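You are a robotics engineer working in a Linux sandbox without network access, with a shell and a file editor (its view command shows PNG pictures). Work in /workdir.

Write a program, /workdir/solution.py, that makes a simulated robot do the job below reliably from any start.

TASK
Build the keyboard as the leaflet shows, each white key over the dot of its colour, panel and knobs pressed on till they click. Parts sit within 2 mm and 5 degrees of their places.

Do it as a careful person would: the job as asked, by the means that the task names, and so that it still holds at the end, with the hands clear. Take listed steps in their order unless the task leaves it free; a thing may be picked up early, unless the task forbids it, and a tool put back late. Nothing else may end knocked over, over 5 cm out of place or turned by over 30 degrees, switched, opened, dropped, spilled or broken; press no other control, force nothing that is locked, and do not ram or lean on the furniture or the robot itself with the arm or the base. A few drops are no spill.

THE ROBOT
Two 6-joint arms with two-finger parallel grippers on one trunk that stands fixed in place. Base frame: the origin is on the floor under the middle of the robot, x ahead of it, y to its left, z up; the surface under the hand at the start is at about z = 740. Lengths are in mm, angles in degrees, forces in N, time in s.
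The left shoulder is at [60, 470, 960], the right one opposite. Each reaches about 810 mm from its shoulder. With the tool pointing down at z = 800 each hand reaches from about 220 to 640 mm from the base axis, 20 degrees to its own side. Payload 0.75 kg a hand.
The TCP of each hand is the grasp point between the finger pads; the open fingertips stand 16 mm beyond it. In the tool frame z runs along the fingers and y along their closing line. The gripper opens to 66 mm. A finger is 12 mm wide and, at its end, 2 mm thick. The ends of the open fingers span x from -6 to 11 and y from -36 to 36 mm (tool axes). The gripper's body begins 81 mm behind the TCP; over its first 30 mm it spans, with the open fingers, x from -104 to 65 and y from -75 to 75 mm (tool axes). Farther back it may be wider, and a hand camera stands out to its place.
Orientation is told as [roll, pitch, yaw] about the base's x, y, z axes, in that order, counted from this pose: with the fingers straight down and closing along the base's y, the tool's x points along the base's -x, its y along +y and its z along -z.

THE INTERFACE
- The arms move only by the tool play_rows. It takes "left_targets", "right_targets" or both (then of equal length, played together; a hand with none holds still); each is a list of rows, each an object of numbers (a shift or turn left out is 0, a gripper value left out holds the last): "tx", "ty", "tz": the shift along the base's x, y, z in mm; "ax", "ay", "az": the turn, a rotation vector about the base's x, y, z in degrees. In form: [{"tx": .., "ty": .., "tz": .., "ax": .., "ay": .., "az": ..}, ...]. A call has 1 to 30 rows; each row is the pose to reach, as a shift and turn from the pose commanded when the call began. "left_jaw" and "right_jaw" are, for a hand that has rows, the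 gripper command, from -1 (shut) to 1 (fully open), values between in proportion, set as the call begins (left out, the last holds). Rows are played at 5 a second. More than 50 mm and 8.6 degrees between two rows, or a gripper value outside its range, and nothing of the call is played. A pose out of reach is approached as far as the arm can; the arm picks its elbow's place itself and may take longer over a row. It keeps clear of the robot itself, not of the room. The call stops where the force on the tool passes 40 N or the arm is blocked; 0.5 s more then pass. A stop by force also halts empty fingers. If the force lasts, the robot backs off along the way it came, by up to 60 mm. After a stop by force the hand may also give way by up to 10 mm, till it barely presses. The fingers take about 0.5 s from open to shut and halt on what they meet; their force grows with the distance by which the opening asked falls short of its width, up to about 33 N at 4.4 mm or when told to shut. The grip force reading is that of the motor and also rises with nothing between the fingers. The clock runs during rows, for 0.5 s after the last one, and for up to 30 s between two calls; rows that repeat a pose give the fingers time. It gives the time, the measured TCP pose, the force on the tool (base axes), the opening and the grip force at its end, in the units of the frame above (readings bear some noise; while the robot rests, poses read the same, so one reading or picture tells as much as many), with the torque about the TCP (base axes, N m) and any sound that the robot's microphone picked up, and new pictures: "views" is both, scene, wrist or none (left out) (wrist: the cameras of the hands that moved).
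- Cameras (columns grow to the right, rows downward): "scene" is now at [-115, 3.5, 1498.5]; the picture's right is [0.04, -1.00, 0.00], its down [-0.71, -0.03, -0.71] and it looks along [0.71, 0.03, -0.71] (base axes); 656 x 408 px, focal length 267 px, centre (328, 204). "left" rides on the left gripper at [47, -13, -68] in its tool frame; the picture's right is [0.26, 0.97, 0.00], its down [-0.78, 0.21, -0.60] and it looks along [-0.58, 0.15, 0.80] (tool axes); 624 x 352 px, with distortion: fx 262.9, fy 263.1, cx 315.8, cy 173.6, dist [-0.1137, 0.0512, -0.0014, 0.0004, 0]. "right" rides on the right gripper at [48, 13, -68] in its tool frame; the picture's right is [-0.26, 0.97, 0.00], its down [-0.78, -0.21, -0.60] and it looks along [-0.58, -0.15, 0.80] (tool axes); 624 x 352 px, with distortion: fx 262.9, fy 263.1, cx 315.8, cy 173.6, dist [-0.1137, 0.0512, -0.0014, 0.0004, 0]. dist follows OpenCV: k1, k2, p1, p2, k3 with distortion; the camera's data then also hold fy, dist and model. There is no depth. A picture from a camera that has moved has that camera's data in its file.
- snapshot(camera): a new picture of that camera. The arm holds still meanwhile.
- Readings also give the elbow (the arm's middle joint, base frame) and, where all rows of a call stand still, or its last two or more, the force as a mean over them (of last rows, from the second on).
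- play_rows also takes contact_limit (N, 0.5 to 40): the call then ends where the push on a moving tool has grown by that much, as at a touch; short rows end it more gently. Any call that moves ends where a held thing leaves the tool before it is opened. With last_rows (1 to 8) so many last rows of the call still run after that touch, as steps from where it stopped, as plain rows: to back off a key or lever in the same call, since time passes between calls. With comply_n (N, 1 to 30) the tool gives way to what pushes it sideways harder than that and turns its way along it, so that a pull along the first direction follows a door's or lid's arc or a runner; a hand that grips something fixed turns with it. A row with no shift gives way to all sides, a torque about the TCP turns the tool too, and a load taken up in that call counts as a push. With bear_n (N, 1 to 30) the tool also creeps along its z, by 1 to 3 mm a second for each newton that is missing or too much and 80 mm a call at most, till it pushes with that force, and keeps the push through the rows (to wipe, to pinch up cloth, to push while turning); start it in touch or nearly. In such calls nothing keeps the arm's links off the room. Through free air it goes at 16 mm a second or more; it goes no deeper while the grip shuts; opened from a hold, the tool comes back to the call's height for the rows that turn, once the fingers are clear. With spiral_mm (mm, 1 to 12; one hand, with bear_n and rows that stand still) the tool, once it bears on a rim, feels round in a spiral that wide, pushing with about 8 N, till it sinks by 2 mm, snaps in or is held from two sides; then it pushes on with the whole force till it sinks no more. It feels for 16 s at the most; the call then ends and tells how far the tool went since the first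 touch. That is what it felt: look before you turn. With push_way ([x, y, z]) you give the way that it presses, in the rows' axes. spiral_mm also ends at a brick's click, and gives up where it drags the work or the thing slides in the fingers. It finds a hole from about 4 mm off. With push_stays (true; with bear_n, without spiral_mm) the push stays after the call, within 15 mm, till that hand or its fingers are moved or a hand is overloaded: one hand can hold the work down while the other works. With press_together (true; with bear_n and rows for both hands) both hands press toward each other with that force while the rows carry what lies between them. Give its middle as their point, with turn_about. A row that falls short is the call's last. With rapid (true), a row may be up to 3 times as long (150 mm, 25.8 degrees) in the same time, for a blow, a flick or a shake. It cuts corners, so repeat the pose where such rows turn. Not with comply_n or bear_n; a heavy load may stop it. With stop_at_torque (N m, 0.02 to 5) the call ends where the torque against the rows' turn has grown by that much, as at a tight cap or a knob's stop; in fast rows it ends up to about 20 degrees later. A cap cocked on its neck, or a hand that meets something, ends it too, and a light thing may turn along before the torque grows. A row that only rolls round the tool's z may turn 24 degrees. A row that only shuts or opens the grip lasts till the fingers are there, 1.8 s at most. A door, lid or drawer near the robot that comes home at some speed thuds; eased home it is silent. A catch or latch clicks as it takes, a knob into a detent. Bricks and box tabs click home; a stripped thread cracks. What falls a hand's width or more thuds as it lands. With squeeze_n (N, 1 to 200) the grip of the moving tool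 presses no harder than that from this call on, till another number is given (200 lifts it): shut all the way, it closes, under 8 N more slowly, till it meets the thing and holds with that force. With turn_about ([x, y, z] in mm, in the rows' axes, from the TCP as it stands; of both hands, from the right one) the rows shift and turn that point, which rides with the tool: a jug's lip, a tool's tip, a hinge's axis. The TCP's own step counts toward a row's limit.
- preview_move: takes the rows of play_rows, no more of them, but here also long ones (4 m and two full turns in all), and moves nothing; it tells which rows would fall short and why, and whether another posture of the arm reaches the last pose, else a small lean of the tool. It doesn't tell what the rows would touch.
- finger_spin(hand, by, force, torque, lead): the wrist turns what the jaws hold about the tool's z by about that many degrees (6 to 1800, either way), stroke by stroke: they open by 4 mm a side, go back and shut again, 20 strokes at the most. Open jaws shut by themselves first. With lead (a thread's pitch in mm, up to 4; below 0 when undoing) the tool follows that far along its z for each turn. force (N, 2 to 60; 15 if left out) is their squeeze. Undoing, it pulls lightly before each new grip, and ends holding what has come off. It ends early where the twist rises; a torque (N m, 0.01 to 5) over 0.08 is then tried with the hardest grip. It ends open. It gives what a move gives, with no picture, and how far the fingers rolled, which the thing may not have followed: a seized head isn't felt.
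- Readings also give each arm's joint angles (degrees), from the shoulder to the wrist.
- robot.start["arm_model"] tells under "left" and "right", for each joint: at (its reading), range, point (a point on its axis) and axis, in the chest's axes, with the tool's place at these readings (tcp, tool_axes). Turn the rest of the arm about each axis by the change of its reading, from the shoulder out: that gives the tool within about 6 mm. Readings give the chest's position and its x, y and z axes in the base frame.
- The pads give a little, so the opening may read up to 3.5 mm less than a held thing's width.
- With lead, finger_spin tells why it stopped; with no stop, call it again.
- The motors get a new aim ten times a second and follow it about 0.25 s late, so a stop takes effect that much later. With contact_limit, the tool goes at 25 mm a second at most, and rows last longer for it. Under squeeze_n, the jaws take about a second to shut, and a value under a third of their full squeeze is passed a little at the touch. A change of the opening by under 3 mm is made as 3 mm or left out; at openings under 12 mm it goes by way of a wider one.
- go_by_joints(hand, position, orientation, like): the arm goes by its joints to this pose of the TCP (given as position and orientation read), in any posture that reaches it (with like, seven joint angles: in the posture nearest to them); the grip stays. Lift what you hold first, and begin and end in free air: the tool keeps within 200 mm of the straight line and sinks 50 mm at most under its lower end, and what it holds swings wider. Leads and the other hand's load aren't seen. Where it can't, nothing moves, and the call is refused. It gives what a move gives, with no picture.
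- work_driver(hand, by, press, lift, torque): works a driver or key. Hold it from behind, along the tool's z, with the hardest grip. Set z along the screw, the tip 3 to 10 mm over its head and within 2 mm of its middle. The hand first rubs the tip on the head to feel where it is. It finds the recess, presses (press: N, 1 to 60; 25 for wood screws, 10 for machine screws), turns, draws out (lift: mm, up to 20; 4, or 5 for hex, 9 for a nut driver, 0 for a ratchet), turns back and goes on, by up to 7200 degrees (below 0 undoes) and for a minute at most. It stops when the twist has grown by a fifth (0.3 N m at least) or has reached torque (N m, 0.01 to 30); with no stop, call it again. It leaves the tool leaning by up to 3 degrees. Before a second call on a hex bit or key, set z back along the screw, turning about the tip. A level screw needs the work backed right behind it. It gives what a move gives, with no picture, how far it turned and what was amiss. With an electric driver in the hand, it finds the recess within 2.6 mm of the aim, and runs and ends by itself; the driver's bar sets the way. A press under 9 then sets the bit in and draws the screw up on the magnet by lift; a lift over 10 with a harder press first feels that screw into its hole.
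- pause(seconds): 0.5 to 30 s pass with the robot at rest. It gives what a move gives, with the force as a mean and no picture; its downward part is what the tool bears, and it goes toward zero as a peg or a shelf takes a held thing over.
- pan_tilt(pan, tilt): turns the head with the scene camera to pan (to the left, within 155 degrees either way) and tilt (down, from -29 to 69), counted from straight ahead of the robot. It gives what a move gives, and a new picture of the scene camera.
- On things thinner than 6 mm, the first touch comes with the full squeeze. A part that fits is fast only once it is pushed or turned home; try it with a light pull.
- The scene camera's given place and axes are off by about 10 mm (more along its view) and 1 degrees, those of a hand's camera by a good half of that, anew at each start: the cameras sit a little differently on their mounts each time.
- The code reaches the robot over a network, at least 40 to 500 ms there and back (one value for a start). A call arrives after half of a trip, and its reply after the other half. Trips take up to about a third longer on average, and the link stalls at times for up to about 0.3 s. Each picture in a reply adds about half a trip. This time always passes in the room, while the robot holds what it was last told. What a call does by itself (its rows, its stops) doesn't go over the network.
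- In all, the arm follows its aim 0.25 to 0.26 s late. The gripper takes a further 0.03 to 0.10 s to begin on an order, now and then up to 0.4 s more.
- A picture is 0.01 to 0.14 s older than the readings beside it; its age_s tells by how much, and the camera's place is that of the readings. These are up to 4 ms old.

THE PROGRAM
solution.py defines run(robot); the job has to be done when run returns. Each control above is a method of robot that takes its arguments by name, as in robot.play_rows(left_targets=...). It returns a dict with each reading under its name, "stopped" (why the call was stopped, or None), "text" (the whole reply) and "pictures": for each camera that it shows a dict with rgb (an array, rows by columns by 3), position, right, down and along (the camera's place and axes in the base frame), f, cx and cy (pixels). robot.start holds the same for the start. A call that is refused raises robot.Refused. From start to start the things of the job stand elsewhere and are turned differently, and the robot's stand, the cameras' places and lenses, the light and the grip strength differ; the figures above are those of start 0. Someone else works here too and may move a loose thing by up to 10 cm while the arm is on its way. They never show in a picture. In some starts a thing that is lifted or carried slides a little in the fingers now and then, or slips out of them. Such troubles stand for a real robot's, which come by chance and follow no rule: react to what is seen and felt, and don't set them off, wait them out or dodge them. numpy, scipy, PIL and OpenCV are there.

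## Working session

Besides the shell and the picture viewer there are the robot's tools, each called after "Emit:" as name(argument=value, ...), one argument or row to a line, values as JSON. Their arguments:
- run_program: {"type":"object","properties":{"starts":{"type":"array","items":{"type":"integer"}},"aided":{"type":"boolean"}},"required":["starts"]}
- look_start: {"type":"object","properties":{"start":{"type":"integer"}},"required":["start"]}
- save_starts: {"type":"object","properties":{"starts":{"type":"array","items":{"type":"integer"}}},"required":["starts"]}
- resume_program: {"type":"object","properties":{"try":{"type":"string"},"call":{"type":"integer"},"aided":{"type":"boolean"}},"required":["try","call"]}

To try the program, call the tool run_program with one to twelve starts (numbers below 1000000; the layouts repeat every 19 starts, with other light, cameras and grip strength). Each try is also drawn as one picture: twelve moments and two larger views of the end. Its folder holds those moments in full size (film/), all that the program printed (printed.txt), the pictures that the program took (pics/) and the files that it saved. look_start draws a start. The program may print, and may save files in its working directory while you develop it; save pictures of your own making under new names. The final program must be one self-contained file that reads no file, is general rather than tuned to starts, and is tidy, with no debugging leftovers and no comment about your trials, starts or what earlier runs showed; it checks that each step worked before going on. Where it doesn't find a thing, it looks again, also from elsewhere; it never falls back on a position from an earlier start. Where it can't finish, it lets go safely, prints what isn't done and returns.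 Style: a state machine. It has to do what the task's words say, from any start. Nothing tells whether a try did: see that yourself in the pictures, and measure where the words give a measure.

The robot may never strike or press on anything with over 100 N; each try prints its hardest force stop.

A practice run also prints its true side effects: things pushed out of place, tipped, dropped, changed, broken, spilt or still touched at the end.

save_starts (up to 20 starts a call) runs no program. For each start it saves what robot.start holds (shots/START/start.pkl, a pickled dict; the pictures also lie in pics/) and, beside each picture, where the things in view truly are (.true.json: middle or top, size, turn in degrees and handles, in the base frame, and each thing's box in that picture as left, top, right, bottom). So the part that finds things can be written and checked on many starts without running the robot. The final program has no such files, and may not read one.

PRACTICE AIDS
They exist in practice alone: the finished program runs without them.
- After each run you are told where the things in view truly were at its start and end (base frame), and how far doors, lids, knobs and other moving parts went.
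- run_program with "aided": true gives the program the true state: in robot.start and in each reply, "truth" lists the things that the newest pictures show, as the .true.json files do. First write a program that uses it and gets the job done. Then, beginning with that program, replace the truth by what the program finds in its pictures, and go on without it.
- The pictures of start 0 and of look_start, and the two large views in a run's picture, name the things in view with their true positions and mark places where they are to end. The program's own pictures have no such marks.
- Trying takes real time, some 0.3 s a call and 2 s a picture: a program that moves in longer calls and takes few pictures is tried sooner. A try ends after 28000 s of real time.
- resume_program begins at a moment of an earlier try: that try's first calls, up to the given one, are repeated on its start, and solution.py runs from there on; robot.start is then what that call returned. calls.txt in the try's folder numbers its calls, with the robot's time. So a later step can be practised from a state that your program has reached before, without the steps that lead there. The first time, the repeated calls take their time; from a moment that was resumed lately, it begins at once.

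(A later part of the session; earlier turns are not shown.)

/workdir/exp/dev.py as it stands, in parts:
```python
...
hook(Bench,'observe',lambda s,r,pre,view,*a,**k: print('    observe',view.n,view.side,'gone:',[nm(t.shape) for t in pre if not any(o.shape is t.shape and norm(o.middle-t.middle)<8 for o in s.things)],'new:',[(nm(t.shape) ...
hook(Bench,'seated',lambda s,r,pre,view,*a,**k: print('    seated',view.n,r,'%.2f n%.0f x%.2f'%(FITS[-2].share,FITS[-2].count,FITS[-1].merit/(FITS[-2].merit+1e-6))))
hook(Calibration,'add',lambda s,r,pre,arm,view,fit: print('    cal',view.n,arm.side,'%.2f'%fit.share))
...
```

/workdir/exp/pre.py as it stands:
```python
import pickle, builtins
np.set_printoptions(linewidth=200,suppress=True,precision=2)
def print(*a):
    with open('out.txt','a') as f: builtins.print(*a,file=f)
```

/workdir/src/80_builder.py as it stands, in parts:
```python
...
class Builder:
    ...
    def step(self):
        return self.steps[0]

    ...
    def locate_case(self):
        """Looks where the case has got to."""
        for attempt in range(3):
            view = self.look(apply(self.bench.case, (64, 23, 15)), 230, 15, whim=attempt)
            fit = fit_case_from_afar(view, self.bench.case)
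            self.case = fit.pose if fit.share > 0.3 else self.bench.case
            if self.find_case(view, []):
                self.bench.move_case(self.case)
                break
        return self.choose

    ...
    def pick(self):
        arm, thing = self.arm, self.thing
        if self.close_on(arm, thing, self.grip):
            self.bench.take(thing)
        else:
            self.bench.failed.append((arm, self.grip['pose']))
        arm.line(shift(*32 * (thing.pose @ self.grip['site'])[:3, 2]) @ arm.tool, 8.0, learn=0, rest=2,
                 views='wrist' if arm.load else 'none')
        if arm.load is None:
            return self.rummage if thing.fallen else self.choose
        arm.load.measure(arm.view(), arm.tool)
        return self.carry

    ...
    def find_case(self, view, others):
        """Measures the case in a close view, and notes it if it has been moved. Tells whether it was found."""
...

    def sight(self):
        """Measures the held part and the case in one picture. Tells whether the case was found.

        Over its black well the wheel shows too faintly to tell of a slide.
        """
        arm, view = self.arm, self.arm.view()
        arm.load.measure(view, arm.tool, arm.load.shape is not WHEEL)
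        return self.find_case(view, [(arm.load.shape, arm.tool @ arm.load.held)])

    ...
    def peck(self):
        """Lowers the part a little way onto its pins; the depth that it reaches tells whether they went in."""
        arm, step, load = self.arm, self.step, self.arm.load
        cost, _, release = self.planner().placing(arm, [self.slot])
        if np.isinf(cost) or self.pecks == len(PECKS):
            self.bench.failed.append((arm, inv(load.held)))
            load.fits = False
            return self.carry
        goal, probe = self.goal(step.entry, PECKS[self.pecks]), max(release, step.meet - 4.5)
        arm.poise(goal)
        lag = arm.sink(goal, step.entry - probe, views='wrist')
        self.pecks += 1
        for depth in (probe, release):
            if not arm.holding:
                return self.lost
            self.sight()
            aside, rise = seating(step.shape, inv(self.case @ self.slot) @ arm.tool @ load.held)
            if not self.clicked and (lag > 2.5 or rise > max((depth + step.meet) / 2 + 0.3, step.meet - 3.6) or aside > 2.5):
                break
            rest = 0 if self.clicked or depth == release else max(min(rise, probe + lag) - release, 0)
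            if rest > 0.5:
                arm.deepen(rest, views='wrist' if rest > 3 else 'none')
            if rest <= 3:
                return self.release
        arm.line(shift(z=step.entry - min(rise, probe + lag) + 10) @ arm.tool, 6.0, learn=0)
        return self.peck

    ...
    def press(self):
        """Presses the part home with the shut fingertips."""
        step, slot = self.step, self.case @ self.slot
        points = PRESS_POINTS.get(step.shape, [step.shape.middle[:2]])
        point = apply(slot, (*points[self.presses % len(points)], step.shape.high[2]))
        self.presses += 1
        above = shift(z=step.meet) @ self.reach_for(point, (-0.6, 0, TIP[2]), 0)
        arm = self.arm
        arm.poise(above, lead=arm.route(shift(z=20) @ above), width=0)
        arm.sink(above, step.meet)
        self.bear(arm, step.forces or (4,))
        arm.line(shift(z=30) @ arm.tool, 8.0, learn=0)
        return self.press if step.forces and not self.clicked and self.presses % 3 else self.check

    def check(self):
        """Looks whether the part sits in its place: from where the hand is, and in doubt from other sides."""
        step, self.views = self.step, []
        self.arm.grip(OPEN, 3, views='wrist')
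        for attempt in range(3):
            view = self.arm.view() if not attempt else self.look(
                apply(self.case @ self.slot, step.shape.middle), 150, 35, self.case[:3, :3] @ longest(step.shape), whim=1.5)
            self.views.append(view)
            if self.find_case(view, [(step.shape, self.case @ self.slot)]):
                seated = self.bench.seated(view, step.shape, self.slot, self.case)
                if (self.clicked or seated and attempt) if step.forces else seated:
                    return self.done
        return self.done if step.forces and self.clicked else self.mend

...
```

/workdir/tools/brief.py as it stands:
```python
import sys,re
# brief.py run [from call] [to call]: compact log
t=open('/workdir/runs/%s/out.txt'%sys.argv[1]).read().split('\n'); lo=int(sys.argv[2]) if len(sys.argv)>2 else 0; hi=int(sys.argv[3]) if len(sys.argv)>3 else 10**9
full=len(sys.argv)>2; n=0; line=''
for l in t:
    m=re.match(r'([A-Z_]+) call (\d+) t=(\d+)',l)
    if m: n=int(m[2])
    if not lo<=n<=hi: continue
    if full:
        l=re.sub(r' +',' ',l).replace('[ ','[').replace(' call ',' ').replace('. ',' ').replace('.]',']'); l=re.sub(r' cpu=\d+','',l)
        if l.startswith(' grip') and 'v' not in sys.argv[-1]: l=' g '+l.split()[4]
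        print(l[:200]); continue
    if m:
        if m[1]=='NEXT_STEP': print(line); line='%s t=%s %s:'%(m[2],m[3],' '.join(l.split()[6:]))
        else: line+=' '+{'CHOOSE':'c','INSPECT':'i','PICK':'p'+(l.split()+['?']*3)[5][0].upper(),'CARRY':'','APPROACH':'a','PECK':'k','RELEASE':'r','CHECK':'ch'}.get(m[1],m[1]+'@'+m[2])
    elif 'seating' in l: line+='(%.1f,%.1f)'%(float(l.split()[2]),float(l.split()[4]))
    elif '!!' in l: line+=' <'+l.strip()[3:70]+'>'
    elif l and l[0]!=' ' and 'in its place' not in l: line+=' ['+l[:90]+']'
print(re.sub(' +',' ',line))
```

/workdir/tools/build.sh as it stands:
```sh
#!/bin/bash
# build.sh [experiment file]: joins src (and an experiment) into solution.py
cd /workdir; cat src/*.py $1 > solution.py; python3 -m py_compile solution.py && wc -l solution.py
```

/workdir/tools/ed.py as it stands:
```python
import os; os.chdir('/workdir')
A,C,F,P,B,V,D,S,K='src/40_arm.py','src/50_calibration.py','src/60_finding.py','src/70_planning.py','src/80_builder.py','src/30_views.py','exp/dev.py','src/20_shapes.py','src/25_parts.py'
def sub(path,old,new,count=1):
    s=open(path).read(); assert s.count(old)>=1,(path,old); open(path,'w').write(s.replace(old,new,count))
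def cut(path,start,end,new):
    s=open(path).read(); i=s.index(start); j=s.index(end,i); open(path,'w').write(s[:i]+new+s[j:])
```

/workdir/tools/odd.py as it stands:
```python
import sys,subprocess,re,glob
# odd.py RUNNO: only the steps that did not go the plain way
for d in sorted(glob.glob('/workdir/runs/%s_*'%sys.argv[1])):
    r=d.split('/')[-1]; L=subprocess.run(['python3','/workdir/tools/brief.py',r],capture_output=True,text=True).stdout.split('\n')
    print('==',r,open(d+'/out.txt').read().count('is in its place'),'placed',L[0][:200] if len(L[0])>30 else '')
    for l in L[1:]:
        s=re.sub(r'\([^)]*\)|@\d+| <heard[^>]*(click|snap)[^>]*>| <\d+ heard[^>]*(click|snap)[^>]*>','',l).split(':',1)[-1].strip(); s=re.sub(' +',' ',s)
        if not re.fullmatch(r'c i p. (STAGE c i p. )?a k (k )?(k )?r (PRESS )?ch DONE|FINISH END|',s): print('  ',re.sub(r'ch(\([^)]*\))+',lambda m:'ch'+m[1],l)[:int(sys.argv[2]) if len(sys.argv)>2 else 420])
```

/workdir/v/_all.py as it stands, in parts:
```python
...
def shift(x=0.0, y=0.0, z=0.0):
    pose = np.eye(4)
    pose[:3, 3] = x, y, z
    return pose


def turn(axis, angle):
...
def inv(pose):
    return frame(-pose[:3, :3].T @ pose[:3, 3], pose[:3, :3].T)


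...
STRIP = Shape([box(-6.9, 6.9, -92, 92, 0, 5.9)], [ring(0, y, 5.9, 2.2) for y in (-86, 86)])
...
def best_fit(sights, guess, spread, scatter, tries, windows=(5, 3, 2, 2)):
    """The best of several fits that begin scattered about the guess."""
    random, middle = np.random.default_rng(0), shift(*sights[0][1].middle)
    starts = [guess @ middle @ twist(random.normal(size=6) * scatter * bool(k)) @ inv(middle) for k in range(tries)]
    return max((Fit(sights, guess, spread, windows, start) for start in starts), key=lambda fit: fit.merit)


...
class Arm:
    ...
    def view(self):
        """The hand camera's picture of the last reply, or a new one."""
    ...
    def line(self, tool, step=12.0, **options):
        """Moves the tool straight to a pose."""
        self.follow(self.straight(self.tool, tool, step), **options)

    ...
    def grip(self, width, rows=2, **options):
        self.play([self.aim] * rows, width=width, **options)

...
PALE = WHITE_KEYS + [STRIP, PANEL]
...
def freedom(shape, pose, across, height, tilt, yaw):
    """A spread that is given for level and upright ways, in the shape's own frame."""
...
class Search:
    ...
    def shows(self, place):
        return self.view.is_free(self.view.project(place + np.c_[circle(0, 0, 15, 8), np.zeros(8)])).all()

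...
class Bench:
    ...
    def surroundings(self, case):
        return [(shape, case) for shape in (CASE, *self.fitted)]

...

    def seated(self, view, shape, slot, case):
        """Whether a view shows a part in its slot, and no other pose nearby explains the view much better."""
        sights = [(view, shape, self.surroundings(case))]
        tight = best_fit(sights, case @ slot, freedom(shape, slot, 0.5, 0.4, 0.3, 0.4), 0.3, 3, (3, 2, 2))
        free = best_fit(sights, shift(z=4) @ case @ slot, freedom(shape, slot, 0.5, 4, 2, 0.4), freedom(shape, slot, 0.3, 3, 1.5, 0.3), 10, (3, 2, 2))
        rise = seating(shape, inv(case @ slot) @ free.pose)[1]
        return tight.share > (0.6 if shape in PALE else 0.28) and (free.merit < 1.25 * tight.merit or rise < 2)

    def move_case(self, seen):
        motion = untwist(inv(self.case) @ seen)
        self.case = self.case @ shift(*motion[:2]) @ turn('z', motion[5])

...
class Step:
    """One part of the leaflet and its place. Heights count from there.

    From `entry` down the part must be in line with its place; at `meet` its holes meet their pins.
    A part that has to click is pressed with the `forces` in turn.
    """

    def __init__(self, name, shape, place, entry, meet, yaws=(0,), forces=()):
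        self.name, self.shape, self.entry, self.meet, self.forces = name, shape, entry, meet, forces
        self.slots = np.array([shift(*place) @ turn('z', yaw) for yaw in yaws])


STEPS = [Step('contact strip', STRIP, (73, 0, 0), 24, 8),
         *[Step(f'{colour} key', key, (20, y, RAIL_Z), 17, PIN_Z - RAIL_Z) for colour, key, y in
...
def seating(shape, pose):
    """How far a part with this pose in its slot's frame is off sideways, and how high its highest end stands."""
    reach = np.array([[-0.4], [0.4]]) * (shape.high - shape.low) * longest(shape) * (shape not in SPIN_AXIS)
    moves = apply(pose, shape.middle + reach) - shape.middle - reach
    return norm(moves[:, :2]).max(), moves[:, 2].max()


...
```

```bash
cd /workdir; cat > /tmp/e3.py <<'E'
import sys; sys.path.insert(0,'/workdir/tools')
from ed import *
cut(F,"    def seated(self","    def move_case",'''    def seated(self, views, shape, slot):
        """Whether the views show a part in its slot. A black one shows so faintly that it gets the benefit of the doubt."""
        place, pale = self.case @ slot, shape in PALE
        sights = [(view, shape, self.surroundings(self.case)) for view in (views if pale else views[-1:])]
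        tight = best_fit(sights, place, freedom(shape, slot, 0.5, 0.4, 0.3, 0.4), 0.3, 3, (3, 2, 2))
        free = best_fit(sights, shift(z=4) @ place, freedom(shape, slot, 0.5, 4, 2, 0.4), freedom(shape, slot, 0.3, 3, 1.5, 0.3), 10, (3, 2, 2))
        best = free if free.merit > (1 if pale else 1.25) * tight.merit else tight
        aside, rise = seating(shape, inv(place) @ best.pose)
        return tight.share > (0.6 if pale else 0.28) and rise < 2 and aside < (1.8 if pale else 3)

''')
sub(B,'''    def sight(self):''','''    def anchor(self, view, others):
        """Corrects a view's pose by the case that it shows. Tells whether the case was found."""
        found = self.find_case(view, others)
        if found:
            view.pose = self.bench.case @ inv(self.case) @ view.pose
        return found

    def sight(self):''')
sub(B,'''            if self.find_case(view, []):
                view.pose = bench.case @ inv(self.case) @ view.pose
                views.append(view)''','''            if self.anchor(view, []):
                views.append(view)''')
sub(B,'''            self.views.append(view)
            if self.find_case(view, [(step.shape, self.case @ self.slot)]):
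                seated = self.bench.seated(view, step.shape, self.slot, self.case)
''','''            if self.anchor(view, [(step.shape, self.case @ self.slot)]):
                self.views.append(view)
                seated = self.bench.seated(self.views, step.shape, self.slot)
''')
sub(B,"        return self.done if step.forces and self.clicked else self.mend","        return self.done if step.forces and self.clicked else self.mend if self.views else self.rummage")
sub(B,'''        step, slot = self.step, self.case @ self.slot
        sights = [(view, step.shape, self.bench.surroundings(self.case)) for view in self.views]''','''        step, slot = self.step, self.bench.case @ self.slot
        sights = [(view, step.shape, self.bench.surroundings(self.bench.case)) for view in self.views]''')
sub(B,"or aside > 2.5):\n                break","or aside > step.leeway):\n                break")
sub(P,'''    A part that has to click is pressed with the `forces` in turn.
    """

    def __init__(self, name, shape, place, entry, meet, yaws=(0,), forces=()):
        self.name, self.shape, self.entry, self.meet, self.forces = name, shape, entry, meet, forces
''','''    Seen farther aside than `leeway`, it can't be on them. A part that has to click is pressed with the `forces` in turn.
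    """

    def __init__(self, name, shape, place, entry, meet, yaws=(0,), forces=(), leeway=2.5):
        self.name, self.shape, self.entry, self.meet, self.forces, self.leeway = name, shape, entry, meet, forces, leeway
''')
sub(P,"Step('contact strip', STRIP, (73, 0, 0), 24, 8)","Step('contact strip', STRIP, (73, 0, 0), 24, 8, leeway=1.8)")
sub(B,'''        arm.line(shift(*32 * (thing.pose @ self.grip['site'])[:3, 2]) @ arm.tool, 8.0, learn=0, rest=2,
                 views='wrist' if arm.load else 'none')''','''        arm.line(shift(z=32) @ arm.tool, 8.0, learn=0, rest=2, views='wrist' if arm.load else 'none')''')
sub(D,"lambda s,r,pre,view,*a,**k: print('    seated',view.n,","lambda s,r,pre,views,*a,**k: print('    seated',views[-1].n,")
E
python3 /tmp/e3.py; grep -n "def rummage" -A22 src/80_builder.py; grep -n "def check" -A36 src/80_builder.py; cat exp/drop.py; cat tools/mkdrop.py
```

```text
265:    def rummage(self):
266-        """Looks into the case from four sides for a part that has fallen there. In the end a faint trace will do."""
267-        bench, views = self.bench, []
268-        shape, sure = (self.step.shape, True) if self.thing is None else (self.thing.shape, self.thing.sure)
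269-        bench.things = [thing for thing in bench.things if not thing.fallen]
270-        self.tries, self.rummages, self.placed, self.case = self.tries + 1, self.rummages + 1, False, bench.case
271-        for x, y in ((15, -45), (110, -45), (110, 90), (15, 90)):
272-            view = self.look(apply(bench.case, (x, y, 15)), 220, 20, whim=1.5)
273-            if self.anchor(view, []):
274-                views.append(view)
275-        if len(views) > 1:
276-            slots = self.step.slots[:2 * (shape is self.step.shape)]
277-            fit = Rummage(bench, shape, views).find(bench.case @ slots)
278-            found = fit.share > 0.4 and fit.ends > 0.25 or self.rummages % 3 == 0 and fit.share > 0.2
279-            for slot in slots:
280-                if found and self.rummages < 5 and seating(shape, inv(bench.case @ slot) @ fit.pose)[0] < 2 and fit.pose[2, 2] > 0.95:
281-                    self.slot, self.placed = slot, True
282-                    return self.check
283-            bench.things += [Thing(shape, fit.pose, fit.share, sure, fallen=True)] * int(found)
284-        return self.choose
285-
286-    def inspect(self):
287-        """Looks at the part from the side, then from just above the grip, and measures it in both views."""
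565:    def check(self):
566-        """Looks whether the part sits in its place: from where the hand is, and in doubt from other sides."""
567-        step, self.views = self.step, []
568-        self.arm.grip(OPEN, 3, views='wrist')
569-        for attempt in range(3):
570-            view = self.arm.view() if not attempt else self.look(
571-                apply(self.case @ self.slot, step.shape.middle), 150, 35, self.case[:3, :3] @ longest(step.shape), whim=1.5)
572-            if self.anchor(view, [(step.shape, self.case @ self.slot)]):
573-                self.views.append(view)
574-                seated = self.bench.seated(self.views, step.shape, self.slot)
575-                if (self.clicked or seated and attempt) if step.forces else seated:
576-                    return self.done
577-        return self.done if step.forces and self.clicked else self.mend if self.views else self.rummage
578-
579-    def done(self):
580-        self.bench.install(self.step.shape, self.slot)
581-        print(self.steps.pop(0).name, 'is in its place')
582-        return self.next_step
583-
584-    def mend(self):
585-        """A part that stands high on its pins is pressed down; one that lies astray is taken up again."""
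586-        step, slot = self.step, self.bench.case @ self.slot
587-        sights = [(view, step.shape, self.bench.surroundings(self.bench.case)) for view in self.views]
588-        spread = freedom(step.shape, self.slot, 5, 8, 8, 5)
589-        fit = best_fit(sights, shift(z=step.meet / 2) @ slot, spread, spread * 0.6, 30, (8, 5, 4, 3))
590-        aside, rise = seating(step.shape, inv(slot) @ fit.pose)
591-        self.search, self.thing = None, Thing(step.shape, fit.pose, fit.share, fallen=True)
592-        if fit.share < 0.35 or aside > 2.5:
593-            return self.rummage
594-        if self.presses < (6 if step.forces else 1):
595-            return self.press
596-        if rise < (6 if step.forces else 2):
597-            return self.done
598-        self.placed = False
599-        self.bench.things.append(self.thing)
600-        return self.choose
601-

CONFIG={(336.4, -248.6, 283.8, 59.3): (120, ('strip', 'wheel', 'knob'), ['strip', 'wheel', 'knob 1']), (345.7, -74.6, 345.9, 234.8): (122, ('red', 'orange', 'panel', 'knob'), ['red', 'orange', 'panel']), (314.0, -164.5, 333.2, 119.4): (126, ('green', 'black key 1', 'knob'), ['green', 'black key 1', 'knob 2']), (349.5, -53.3, 356.9, 219.3): (132, ('yellow', 'pink', 'knob'), ['pink']), (329.5, -130.7, 321.3, 148.3): (125, None, ['blue', 'black key 2', 'black key 4', 'wheel']), (334.1, -115.8, 319.9, 152.1): (117, None, ['yellow', 'teal', 'black key 3', 'panel', 'knob 2'])}
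DROPS=[]; RNG=[None]
def setup(robot):
    k=np.r_[robot.start['right_position'][:2],robot.start['left_position'][:2]]
    key=min(CONFIG,key=lambda c:norm(k-c)); b=Builder(robot)
    if norm(k-key)>2: return b
    s,want,drops=CONFIG[key]; DROPS[:]=drops; RNG[0]=np.random.default_rng(s)
    if want: b.steps=[x for x in STEPS if any(w in x.name for w in want)]
    return b
_approach=Builder.approach
def approach(self):
    hit=[d for d in DROPS if d in self.step.name]
    if not hit: return _approach(self)
    DROPS.remove(hit[0]); arm,r=self.arm,RNG[0]; self.case=self.bench.case; self.clicks=sum(a.clicks for a in self.arms)
    for _ in range(200):
        mid=apply(self.case,(r.uniform(0,135),r.uniform(-95,135),r.uniform(65,90))); P=self.case@self.slot
        P=shift(*mid)@turn('z',r.normal()*30)@turn('x',r.normal()*10)@turn('y',r.normal()*8)@frame((0,0,0),P[:3,:3])@shift(*-self.step.shape.middle)
        tool=P@inv(arm.load.held)
        if np.isfinite(Relief(self.bench).cost(arm,(shift(z=-10)@tool)[None],[OPEN]))[0]: break
    arm.travel(tool); print('DROP call',SPY[0].n,'t=0',fm(untwist(inv(self.case)@P),0)); arm.grip(OPEN,4); arm.grip(0,3)
    return self.lost
Builder.approach=approach
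_give_up=Builder.give_up
def give_up(self):
    if self.bench is None or len(self.steps)<2: return _give_up(self)
    _give_up(self); self.steps.pop(0); return self.next_step
Builder.give_up=give_up
"""mkdrop.py: writes exp/drop.py from CONFIG {start: (wanted steps or None, steps to drop)}"""
import pickle,sys
def make(CONFIG,extra=''):
    keys={}
    for s in CONFIG:
        st=pickle.load(open(f'/workdir/shots/{s}/start.pkl','rb')); keys[tuple(st['right_position'][:2])+tuple(st['left_position'][:2])]=(s,*CONFIG[s])
    open('/workdir/exp/drop.py','w').write('''
CONFIG=%r
DROPS=[]; RNG=[None]
def setup(robot):
    k=np.r_[robot.start['right_position'][:2],robot.start['left_position'][:2]]
    key=min(CONFIG,key=lambda c:norm(k-c)); b=Builder(robot)
    if norm(k-key)>2: return b
    s,want,drops=CONFIG[key]; DROPS[:]=drops; RNG[0]=np.random.default_rng(s)
    if want: b.steps=[x for x in STEPS if any(w in x.name for w in want)]
    return b
_approach=Builder.approach
def approach(self):
    hit=[d for d in DROPS if d in self.step.name]
    if not hit: return _approach(self)
    DROPS.remove(hit[0]); arm,r=self.arm,RNG[0]; self.case=self.bench.case; self.clicks=sum(a.clicks for a in self.arms)
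    for _ in range(200):
        mid=apply(self.case,(r.uniform(0,135),r.uniform(-95,135),r.uniform(65,90))); P=self.case@self.slot
        P=shift(*mid)@turn('z',r.normal()*30)@turn('x',r.normal()*10)@turn('y',r.normal()*8)@frame((0,0,0),P[:3,:3])@shift(*-self.step.shape.middle)
        tool=P@inv(arm.load.held)
        if np.isfinite(Relief(self.bench).cost(arm,(shift(z=-10)@tool)[None],[OPEN]))[0]: break
    arm.travel(tool); print('DROP call',SPY[0].n,'t=0',fm(untwist(inv(self.case)@P),0)); arm.grip(OPEN,4); arm.grip(0,3)
    return self.lost
Builder.approach=approach
_give_up=Builder.give_up
def give_up(self):
    if self.bench is None or len(self.steps)<2: return _give_up(self)
    _give_up(self); self.steps.pop(0); return self.next_step
Builder.give_up=give_up
'''%keys+extra)
```

```bash
cd /workdir; tools/build.sh "exp/pre.py exp/dev.py exp/drop.py"; cp -r src v/src_028
```

```text
2402 solution.py
```

Emit:
run_program(
  starts=[120,122,126,132,125,117],
)

```text
start 120: the program ran to its end; ended at 1440 s after 385 calls; force stops 0; side effects: none; picture: runs/028_start120/film.png
truly, at the start (base frame, mm): red dot piano key middle [355.0, 170.0, 757.0], turned -93.0 degrees; black piano key middle [305.0, -16.0, 762.0], turned 176.0 degrees; orange dot piano key middle [355.0, -335.0, 757.0], turned -90.0 degrees; black piano key middle [487.0, 98.0, 762.0], turned -92.0 degrees; yellow dot piano key middle [355.0, 60.0, 757.0], turned -87.0 degrees; green dot piano key middle [380.0, -465.0, 757.0], turned 105.0 degrees; black piano key middle [487.0, 141.0, 762.0], turned -91.0 degrees; teal dot piano key middle [350.0, 258.0, 757.0], turned -143.0 degrees; black piano key middle [457.0, 243.0, 762.0], turned 98.0 degrees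; blue dot piano key middle [355.0, -390.0, 757.0], turned -90.0 degrees; black piano key middle [501.0, 338.0, 753.0], turned -118.0 degrees; purple dot piano key middle [355.0, 115.0, 757.0], turned -87.0 degrees; pink dot piano key middle [503.0, -326.0, 757.0], turned -154.0 degrees; contact strip middle [580.0, -360.0, 761.0], turned -90.0 degrees; modulation wheel middle [495.0, -430.0, 771.0], turned -90.0 degrees; control panel middle [577.0, 140.0, 761.0], turned -90.0 degrees
truly, at the end (base frame, mm): red dot piano key middle [355.0, 170.0, 757.0], turned -93.0 degrees; black piano key middle [305.0, -16.0, 762.0], turned 176.0 degrees; orange dot piano key middle [355.0, -335.0, 757.0], turned -90.0 degrees; black piano key middle [487.0, 98.0, 762.0], turned -92.0 degrees; yellow dot piano key middle [355.0, 60.0, 757.0], turned -87.0 degrees; green dot piano key middle [380.0, -465.0, 757.0], turned 105.0 degrees; black piano key middle [487.0, 141.0, 762.0], turned -91.0 degrees; teal dot piano key middle [350.0, 258.0, 757.0], turned -143.0 degrees; black piano key middle [457.0, 243.0, 762.0], turned 98.0 degrees; blue dot piano key middle [355.0, -390.0, 757.0], turned -90.0 degrees; black piano key middle [501.0, 338.0, 753.0], turned -118.0 degrees; purple dot piano key middle [355.0, 115.0, 757.0], turned -87.0 degrees; pink dot piano key middle [503.0, -326.0, 757.0], turned -154.0 degrees; contact strip middle [464.0, -133.0, 763.0], turned -90.0 degrees; modulation wheel middle [472.0, -169.0, 780.0], turned 71.0 degrees; control panel middle [577.0, 140.0, 761.0], turned -90.0 degrees
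solution.py:1597: RuntimeWarning: divide by zero encountered in divide
  flat = points[..., :2] / points[..., 2:]
solution.py:1601: RuntimeWarning: invalid value encountered in multiply
  scores += (weight * norm(along) * (evidence[way, row, column] - 0.25)).sum(1)

start 122: the program ran to its end; ended at 809 s after 275 calls; force stops 0; side effects: none; picture: runs/028_start122/film.png
truly, at the start (base frame, mm): red dot piano key middle [355.0, 400.0, 748.0], turned 101.0 degrees; black piano key middle [487.0, 155.0, 762.0], turned -88.0 degrees; orange dot piano key middle [355.0, -235.0, 757.0], turned -90.0 degrees; black piano key middle [487.0, 198.0, 762.0], turned -92.0 degrees; yellow dot piano key middle [355.0, 160.0, 757.0], turned -87.0 degrees; green dot piano key middle [393.0, -334.0, 757.0], turned 75.0 degrees; black piano key middle [487.0, 266.0, 762.0], turned 126.0 degrees; teal dot piano key middle [468.0, 324.0, 757.0], turned -97.0 degrees; black piano key middle [340.0, 310.0, 762.0], turned -82.0 degrees; blue dot piano key middle [447.0, -436.0, 748.0], turned 130.0 degrees; black piano key middle [474.0, 443.0, 753.0], turned -175.0 degrees; purple dot piano key middle [355.0, 215.0, 757.0], turned -87.0 degrees; pink dot piano key middle [355.0, -180.0, 757.0], turned -89.0 degrees; contact strip middle [580.0, -260.0, 761.0], turned -90.0 degrees; modulation wheel middle [495.0, -330.0, 771.0], turned -90.0 degrees; control panel middle [577.0, 240.0, 761.0], turned -90.0 degrees
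truly, at the end (base frame, mm): red dot piano key middle [439.0, 50.0, 777.0], turned -90.0 degrees; black piano key middle [488.0, 155.0, 762.0], turned -88.0 degrees; orange dot piano key middle [439.0, 26.0, 777.0], turned -90.0 degrees; black piano key middle [488.0, 198.0, 762.0], turned -92.0 degrees; yellow dot piano key middle [355.0, 160.0, 757.0], turned -87.0 degrees; green dot piano key middle [393.0, -334.0, 757.0], turned 75.0 degrees; black piano key middle [487.0, 266.0, 762.0], turned 126.0 degrees; teal dot piano key middle [468.0, 324.0, 757.0], turned -96.0 degrees; black piano key middle [340.0, 310.0, 762.0], turned -82.0 degrees; blue dot piano key middle [447.0, -436.0, 748.0], turned 130.0 degrees; black piano key middle [474.0, 443.0, 753.0], turned -175.0 degrees; purple dot piano key middle [355.0, 215.0, 757.0], turned -87.0 degrees; pink dot piano key middle [355.0, -180.0, 757.0], turned -89.0 degrees; contact strip middle [580.0, -260.0, 761.0], turned -90.0 degrees; modulation wheel middle [495.0, -330.0, 771.0], turned -90.0 degrees; control panel middle [510.0, -33.0, 791.0], turned -90.0 degrees
solution.py:1597: RuntimeWarning: divide by zero encountered in divide
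  flat = points[..., :2] / points[..., 2:]
solution.py:1601: RuntimeWarning: invalid value encountered in multiply
  scores += (weight * norm(along) * (evidence[way, row, column] - 0.25)).sum(1)

start 126: the program ran to its end; ended at 771 s after 256 calls; force stops 0; side effects: none; picture: runs/028_start126/film.png
truly, at the start (base frame, mm): red dot piano key middle [405.0, 220.0, 757.0], turned -93.0 degrees; black piano key middle [325.0, -67.0, 762.0], turned 69.0 degrees; orange dot piano key middle [405.0, -285.0, 757.0], turned -90.0 degrees; black piano key middle [537.0, 148.0, 762.0], turned -92.0 degrees; yellow dot piano key middle [330.0, 78.0, 757.0], turned -34.0 degrees; green dot piano key middle [427.0, -416.0, 757.0], turned -71.0 degrees; black piano key middle [538.0, 191.0, 762.0], turned -91.0 degrees; teal dot piano key middle [405.0, 275.0, 757.0], turned -93.0 degrees; black piano key middle [466.0, 403.0, 753.0], turned -162.0 degrees; blue dot piano key middle [405.0, -340.0, 757.0], turned -90.0 degrees; black piano key middle [521.0, 296.0, 762.0], turned 147.0 degrees; purple dot piano key middle [405.0, 165.0, 757.0], turned -87.0 degrees; pink dot piano key middle [405.0, -230.0, 757.0], turned -89.0 degrees; contact strip middle [630.0, -310.0, 761.0], turned -90.0 degrees; modulation wheel middle [545.0, -380.0, 771.0], turned -90.0 degrees; control panel middle [627.0, 190.0, 761.0], turned -90.0 degrees
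truly, at the end (base frame, mm): red dot piano key middle [405.0, 220.0, 757.0], turned -93.0 degrees; black piano key middle [514.0, -10.0, 782.0], turned -90.0 degrees; orange dot piano key middle [405.0, -285.0, 757.0], turned -90.0 degrees; black piano key middle [538.0, 148.0, 762.0], turned -92.0 degrees; yellow dot piano key middle [330.0, 78.0, 757.0], turned -34.0 degrees; green dot piano key middle [489.0, -72.0, 777.0], turned -90.0 degrees; black piano key middle [549.0, 41.0, 800.0], turned -92.0 degrees; teal dot piano key middle [405.0, 275.0, 757.0], turned -93.0 degrees; black piano key middle [466.0, 403.0, 753.0], turned -162.0 degrees; blue dot piano key middle [405.0, -340.0, 757.0], turned -90.0 degrees; black piano key middle [521.0, 296.0, 762.0], turned 147.0 degrees; purple dot piano key middle [405.0, 165.0, 757.0], turned -87.0 degrees; pink dot piano key middle [405.0, -230.0, 757.0], turned -89.0 degrees; contact strip middle [630.0, -310.0, 761.0], turned -90.0 degrees; modulation wheel middle [544.0, -380.0, 771.0], turned -90.0 degrees; control panel middle [627.0, 190.0, 761.0], turned -90.0 degrees

start 132: the program ran to its end; ended at 975 s after 344 calls; force stops 1, the hardest at 40 N; side effects: none; picture: runs/028_start132/film.png
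truly, at the start (base frame, mm): red dot piano key middle [341.0, 275.0, 757.0], turned 100.0 degrees; black piano key middle [487.0, 155.0, 762.0], turned -88.0 degrees; orange dot piano key middle [412.0, -242.0, 757.0], turned 101.0 degrees; black piano key middle [487.0, 198.0, 762.0], turned -92.0 degrees; yellow dot piano key middle [250.0, 118.0, 751.0], turned 176.0 degrees; green dot piano key middle [355.0, -345.0, 757.0], turned -89.0 degrees; black piano key middle [482.0, 434.0, 753.0], turned -89.0 degrees; teal dot piano key middle [355.0, 325.0, 757.0], turned -93.0 degrees; black piano key middle [535.0, 385.0, 753.0], turned -61.0 degrees; blue dot piano key middle [355.0, -290.0, 757.0], turned -90.0 degrees; black piano key middle [325.0, 387.0, 758.0], turned 48.0 degrees; purple dot piano key middle [355.0, 215.0, 757.0], turned -87.0 degrees; pink dot piano key middle [302.0, -172.0, 757.0], turned -170.0 degrees; contact strip middle [580.0, -260.0, 761.0], turned -90.0 degrees; modulation wheel middle [494.0, -330.0, 771.0], turned -90.0 degrees; control panel middle [577.0, 240.0, 761.0], turned -90.0 degrees
truly, at the end (base frame, mm): red dot piano key middle [341.0, 275.0, 757.0], turned 100.0 degrees; black piano key middle [488.0, 155.0, 762.0], turned -88.0 degrees; orange dot piano key middle [412.0, -242.0, 757.0], turned 101.0 degrees; black piano key middle [488.0, 198.0, 762.0], turned -92.0 degrees; yellow dot piano key middle [442.0, 2.0, 777.0], turned -89.0 degrees; green dot piano key middle [355.0, -345.0, 757.0], turned -89.0 degrees; black piano key middle [482.0, 434.0, 753.0], turned -89.0 degrees; teal dot piano key middle [355.0, 325.0, 757.0], turned -93.0 degrees; black piano key middle [535.0, 385.0, 753.0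], turned -61.0 degrees; blue dot piano key middle [355.0, -290.0, 757.0], turned -90.0 degrees; black piano key middle [325.0, 387.0, 758.0], turned 48.0 degrees; purple dot piano key middle [355.0, 215.0, 757.0], turned -87.0 degrees; pink dot piano key middle [442.0, -115.0, 777.0], turned -89.0 degrees; contact strip middle [580.0, -260.0, 761.0], turned -90.0 degrees; modulation wheel middle [495.0, -330.0, 771.0], turned -90.0 degrees; control panel middle [577.0, 240.0, 761.0], turned -90.0 degrees

start 125: the program ran to its end; ended at 2184 s after 768 calls; force stops 0; side effects: midi wheel on the floor; picture: runs/028_start125/film.png
truly, at the start (base frame, mm): red dot piano key middle [528.0, 350.0, 748.0], turned -97.0 degrees; black piano key middle [620.0, -10.0, 762.0], turned 1.0 degrees; orange dot piano key middle [349.0, -279.0, 757.0], turned -77.0 degrees; black piano key middle [537.0, 148.0, 762.0], turned -92.0 degrees; yellow dot piano key middle [405.0, 110.0, 757.0], turned -87.0 degrees; green dot piano key middle [379.0, -455.0, 754.0], turned -65.0 degrees; black piano key middle [516.0, 197.0, 762.0], turned -123.0 degrees; teal dot piano key middle [405.0, 275.0, 757.0], turned -93.0 degrees; black piano key middle [378.0, 235.0, 762.0], turned -89.0 degrees; blue dot piano key middle [472.0, -333.0, 757.0], turned -176.0 degrees; black piano key middle [520.0, 255.0, 762.0], turned -111.0 degrees; purple dot piano key middle [405.0, 165.0, 757.0], turned -87.0 degrees; pink dot piano key middle [405.0, -230.0, 757.0], turned -89.0 degrees; contact strip middle [630.0, -310.0, 761.0], turned -90.0 degrees; modulation wheel middle [544.0, -380.0, 771.0], turned -90.0 degrees; control panel middle [627.0, 190.0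, 761.0], turned -90.0 degrees
truly, at the end (base frame, mm): red dot piano key middle [475.0, -6.0, 777.0], turned -96.0 degrees; black piano key middle [498.0, -18.0, 782.0], turned -96.0 degrees; orange dot piano key middle [473.0, -29.0, 777.0], turned -95.0 degrees; black piano key middle [496.0, -46.0, 782.0], turned -95.0 degrees; yellow dot piano key middle [471.0, -53.0, 777.0], turned -96.0 degrees; green dot piano key middle [468.0, -77.0, 777.0], turned -96.0 degrees; black piano key middle [490.0, -114.0, 782.0], turned -96.0 degrees; teal dot piano key middle [466.0, -99.0, 777.0], turned -95.0 degrees; black piano key middle [492.0, -87.0, 782.0], turned -95.0 degrees; blue dot piano key middle [463.0, -123.0, 777.0], turned -96.0 degrees; black piano key middle [487.0, -140.0, 782.0], turned -96.0 degrees; purple dot piano key middle [461.0, -146.0, 777.0], turned -95.0 degrees; pink dot piano key middle [460.0, -170.0, 777.0], turned -95.0 degrees; control panel middle [537.0, -95.0, 791.0], turned -96.0 degrees; ribbed knob middle [546.0, -96.0, 805.0], turned -62.0 degrees; ribbed knob middle [540.0, -155.0, 805.0], turned 61.0 degrees

start 117: the program ran to its end; ended at 2079 s after 721 calls; force stops 0; side effects: none; picture: runs/028_start117/film.png
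truly, at the start (base frame, mm): red dot piano key middle [409.0, 243.0, 757.0], turned 80.0 degrees; black piano key middle [629.0, 21.0, 762.0], turned -32.0 degrees; orange dot piano key middle [405.0, -285.0, 757.0], turned -90.0 degrees; black piano key middle [537.0, 148.0, 762.0], turned -92.0 degrees; yellow dot piano key middle [330.0, 59.0, 757.0], turned 36.0 degrees; green dot piano key middle [505.0, -457.0, 748.0], turned 78.0 degrees; black piano key middle [537.0, 191.0, 762.0], turned -91.0 degrees; teal dot piano key middle [424.0, 336.0, 754.0], turned 142.0 degrees; black piano key middle [561.0, 253.0, 762.0], turned -176.0 degrees; blue dot piano key middle [348.0, -412.0, 757.0], turned -86.0 degrees; black piano key middle [575.0, 358.0, 753.0], turned 164.0 degrees; purple dot piano key middle [405.0, 165.0, 757.0], turned -87.0 degrees; pink dot piano key middle [405.0, -230.0, 757.0], turned -89.0 degrees; contact strip middle [630.0, -310.0, 761.0], turned -90.0 degrees; modulation wheel middle [544.0, -380.0, 771.0], turned -90.0 degrees; control panel middle [627.0, 190.0, 761.0], turned -90.0 degrees
truly, at the end (base frame, mm): red dot piano key middle [476.0, -5.0, 777.0], turned -95.0 degrees; black piano key middle [490.0, -113.0, 782.0], turned -95.0 degrees; orange dot piano key middle [473.0, -28.0, 777.0], turned -95.0 degrees; black piano key middle [496.0, -44.0, 782.0], turned -95.0 degrees; yellow dot piano key middle [471.0, -52.0, 777.0], turned -95.0 degrees; green dot piano key middle [469.0, -75.0, 777.0], turned -95.0 degrees; black piano key middle [499.0, -17.0, 782.0], turned -96.0 degrees; teal dot piano key middle [467.0, -98.0, 777.0], turned -95.0 degrees; black piano key middle [492.0, -86.0, 782.0], turned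 -95.0 degrees; blue dot piano key middle [465.0, -122.0, 777.0], turned -95.0 degrees; black piano key middle [488.0, -139.0, 782.0], turned -95.0 degrees; purple dot piano key middle [463.0, -145.0, 777.0], turned -95.0 degrees; pink dot piano key middle [461.0, -169.0, 777.0], turned -95.0 degrees; modulation wheel middle [465.0, 35.0, 783.0], turned -95.0 degrees; control panel middle [538.0, -93.0, 791.0], turned -95.0 degrees; ribbed knob middle [541.0, -154.0, 805.0], turned 165.0 degrees
```

```bash
cd /workdir; python3 tools/odd.py 028 900
```

```text
== 028_start117 19 placed 
   99 t=321 yellow key: c i pR  DROP@108 LOST@110 RUMMAGE@111(154.5,18.1) c i pR  a k(0.8,8.5)(0.8,0.5) r ch(0.7,-0.1) DONE@131
   148 t=460 teal key: c i pL  STAGE@156 c i pR  DROP@173 LOST@175 RUMMAGE@176(40.7,24.0) c i pR  HAND_OVER@187  STAGE@200 c i pR  a k(0.7,7.5)(0.5,3.5) r ch(0.2,-0.3) DONE@222
   296 t=893 black key 1: c DRAW_CASE@296 LOCATE_CASE@306 c i pR  STAGE@317 c i pL  a k(0.5,5.0)(0.5,2.9) r ch(0.7,0.8) DONE@338
   354 t=1048 black key 3: c i pL  STAGE@362 c i pR  DROP@377 LOST@379 RUMMAGE@380(2.0,5.8) ch(1.7,4.6) MEND@387(1.9,3.2) PRESS@387 ch(1.4,7.2) MEND@398(4.9,9.5) RUMMAGE@398(163.2,3.3) c i pL  HAND_OVER@410  STAGE@420 c i c i pR  a k(0.5,9.9)(0.5,7.7) r ch(2.2,1.3) DONE@444
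   477 t=1432 black key 5: c i pL  STAGE@485 c i pR  a k(1.2,10.1)(1.3,3.8) r ch(1.3,3.5) MEND@512(2.0,8.1) PRESS@512 ch(3.0,3.0) MEND@522(1.6,1.1) DONE@522
   557 t=1666 panel: c i pL  HAND_OVER@566  STAGE@578 c i pR  DROP@592 LOST@594 c i pR  a k(0.8,16.1)(1.9,11.4) r PRESS@610 <618 heard: snap> ch(0.5,0.8) DONE@621
   644 t=1876 knob 2: c i pR  DROP@653 LOST@655 RUMMAGE@656(114.1,-9.2)(114.1,-9.2) c i pR  a k(0.2,8.9)(0.5,1.0) r PRESS@675 <681 heard: snap> ch(0.4,-0.3) DONE@684
== 028_start120 4 placed 
   43 t=188 contact strip: c i pR  DROP@51 LOST@53 RUMMAGE@54(154.3,-0.2) c FIND@58 c FIND@59 RUMMAGE@59 c FIND@63 RUMMAGE@80(153.0,-3.0) c FIND@85 c FIND@86 c FIND@88 c FIND@90 c FIND@91 RUMMAGE@91 c FIND@95 RUMMAGE@112 c i pR  a k(1.6,6.6) k(0.6,3.1) r ch(0.4,-0.1) DONE@136
   136 t=579 wheel: c i pR  DROP@145 LOST@147 RUMMAGE@148(166.2,-3.5)(166.2,-3.5) c FIND@152 c FIND@153 RUMMAGE@153 c FIND@157 c i c FIND@171 RUMMAGE@177(96.8,2.2)(96.8,2.2) c i pR RUMMAGE@190 c FIND@194 RUMMAGE@196 c FIND@200 c i c FIND@219 RUMMAGE@224 c i pR RUMMAGE@237 c FIND@241 GIVE_UP@242 [not done: wheel, knob 1, knob 2, knob 3]
   242 t=1029 knob 1: c i pR  DROP@251 LOST@253 c i pR  a k(0.7,5.2)(0.8,1.7) r PRESS@270 <277 heard: snap> ch(0.6,-0.4) DONE@280
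   280 t=1126 knob 2: c i pR  STAGE@288 c i pR  STAGE@300 c i pR  a k(1.8,10.6) k(1.2,6.2)(1.1,1.6) r PRESS@325 <332 heard: snap> ch(1.1,-0.1) DONE@335
   335 t=1270 knob 3: c FIND@335 RUMMAGE@354(84.9,-24.4)(84.9,-24.4) c i pR  a k(0.5,8.1)(0.7,8.2) r PRESS@374 <381 heard: snap> ch(0.8,-0.2) DONE@384
== 028_start122 6 placed 
   44 t=184 red key: c i pL  DROP@53 LOST@55 c i pL  a k(0.9,7.8) r ch(0.6,0.2) DONE@72
   72 t=267 orange key: c i pR  DROP@81 LOST@83 c i c FIND@85 c i c FIND@87 RUMMAGE@87(119.4,36.9) c i pR  STAGE@98 c i pR  a k(1.1,6.3)(0.8,2.8) r ch(0.6,0.1) DONE@124
   124 t=428 panel: c i pL  DROP@133 LOST@135 RUMMAGE@136(51.8,0.7) c i pR  a k(0.4,16.0)(0.3,3.0) r PRESS@156 <163 heard: snap> ch(0.3,1.3) DONE@166
   221 t=662 knob 3: c i pR  STAGE@231 c i pR  STAGE@245 c i pR  a k(0.5,8.6)(0.5,0.4) r PRESS@265 <271 heard: snap> ch(0.7,-1.8) DONE@274
== 028_start125 18 placed 
   54 t=205 red key: c i pL  HAND_OVER@66  STAGE@77 c i pR  a k(0.4,7.5) r ch(0.7,0.0) DONE@98
   114 t=367 yellow key: c i pL  HAND_OVER@122  STAGE@132 c i pR  a k(0.2,7.8)(0.7,0.5) r ch(0.5,-0.1) DONE@153
   171 t=521 teal key: c i pL  HAND_OVER@179  STAGE@189 c i pR  a k(1.1,7.3)(0.8,2.2) r ch(0.7,-0.1) DONE@211
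   211 t=626 blue key: c i pR  DROP@219 LOST@221 RUMMAGE@222(133.4,17.4) c i pR  a k(1.0,9.1)(0.8,1.4) r ch(0.5,0.1) DONE@241
   293 t=828 black key 1: c DRAW_CASE@293 LOCATE_CASE@302 c i pR  STAGE@312 c i pR  a k(0.6,7.8)(0.9,6.3) r ch(1.3,1.3) DONE@337
   337 t=949 black key 2: c i pL  DROP@346 LOST@348 RUMMAGE@349(77.0,18.4) c i pR  a k(0.2,7.9)(0.8,5.8) r ch(0.8,0.5) DONE@371
   404 t=1126 black key 4: c i pL  STAGE@412 c i pR  DROP@430 LOST@432 c i pL  STAGE@441 c i pR  a k(2.4,16.1) k(0.6,8.0)(0.8,5.6) r ch(0.5,0.5) DONE@468
   468 t=1302 black key 5: c i pR  HAND_OVER@479  STAGE@491 c i pR  a k(2.6,15.9) k(1.7,11.4) k(1.6,8.6)(0.3,0.2) r ch(0.9,2.7) MEND@526(2.3,1.9) PRESS@526 ch(0.5,0.3) DONE@534
   534 t=1474 wheel: c i pR  STAGE@543 c i pL  DROP@559 <560 heard: thud> LOST@561 RUMMAGE@562 c FIND@566 RUMMAGE@567 c FIND@572 c i c i c FIND@590 RUMMAGE@602 c FIND@606 c i c FIND@627 RUMMAGE@638 c FIND@643 GIVE_UP@650 [not done: wheel, panel, knob 1, knob 2, knob 3]
== 028_start126 5 placed 
   45 t=184 green key: c i pR  DROP@55 LOST@57 c i pL  HAND_OVER@66  STAGE@77 c i pR  a k(0.8,8.9)(0.8,1.4) r ch(0.6,-0.2) DONE@98
   98 t=347 black key 1: c i pL  DROP@107 LOST@109 RUMMAGE@110 c i pR  a k(3.1,11.9) k(0.8,8.4)(0.5,-0.7) r ch(0.6,-0.9) DONE@139
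   164 t=525 knob 2: c i pR  DROP@172 LOST@174 RUMMAGE@175(79.5,-34.9)(79.5,-34.9) c i pR  a k(0.7,8.9)(0.5,2.1) r PRESS@195 <201 heard: snap> ch(0.7,-0.7) DONE@204
   204 t=630 knob 3: c i pR  STAGE@211 c i pR  STAGE@224 c i pR  a k(0.8,9.1)(1.0,1.7) r PRESS@245 <252 heard: snap> ch(0.3,-0.6) DONE@255
== 028_start132 5 placed 
   46 t=194 yellow key: c i pL  HAND_OVER@55  STAGE@66 c i pR  a k(2.8,12.1) k(0.7,9.1)(0.7,1.1) r ch(0.5,-0.2) DONE@95
   95 t=330 pink key: c i pR  DROP@103 LOST@105 RUMMAGE@106(178.2,19.0) c i pL RUMMAGE@119(177.7,19.0) c i pL  HAND_OVER@130  STAGE@140 c i pR  a k(0.9,9.6) r ch(0.4,0.1) DONE@163
   222 t=666 knob 3: c i pR  STAGE@230 c i pR  STAGE@242 c i pR  a k(0.6,9.7)(3.1,7.0) k(1.0,8.6)(1.1,8.2) k(1.0,8.1)(1.1,7.9) r PRESS@273 <282 stopped in row 4 (right hand): the force on the tool passed its> PRESS@284 PRESS@292 ch(0.9,5.1) MEND@302(6.5,7.3) RUMMAGE@302(15.1,-6.5)(15.1,-6.5) c i pR  STAGE@315 c i pR  a k(0.5,7.2)(0.6,2.2) r PRESS@334 <340 heard: snap> ch(0.7,-0.2) DONE@343
```

```bash
cd /workdir; python3 - <<'E'
import sys; sys.path.insert(0,'/workdir/tools')
from ed import *
sub('src/75_fallen.py',"flat = points[..., :2] / points[..., 2:]","flat = points[..., :2] / np.maximum(points[..., 2:], 4)")
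E
tools/build.sh "exp/pre.py exp/dev.py"; cp -r src v/src_029
```

```text
2374 solution.py
```

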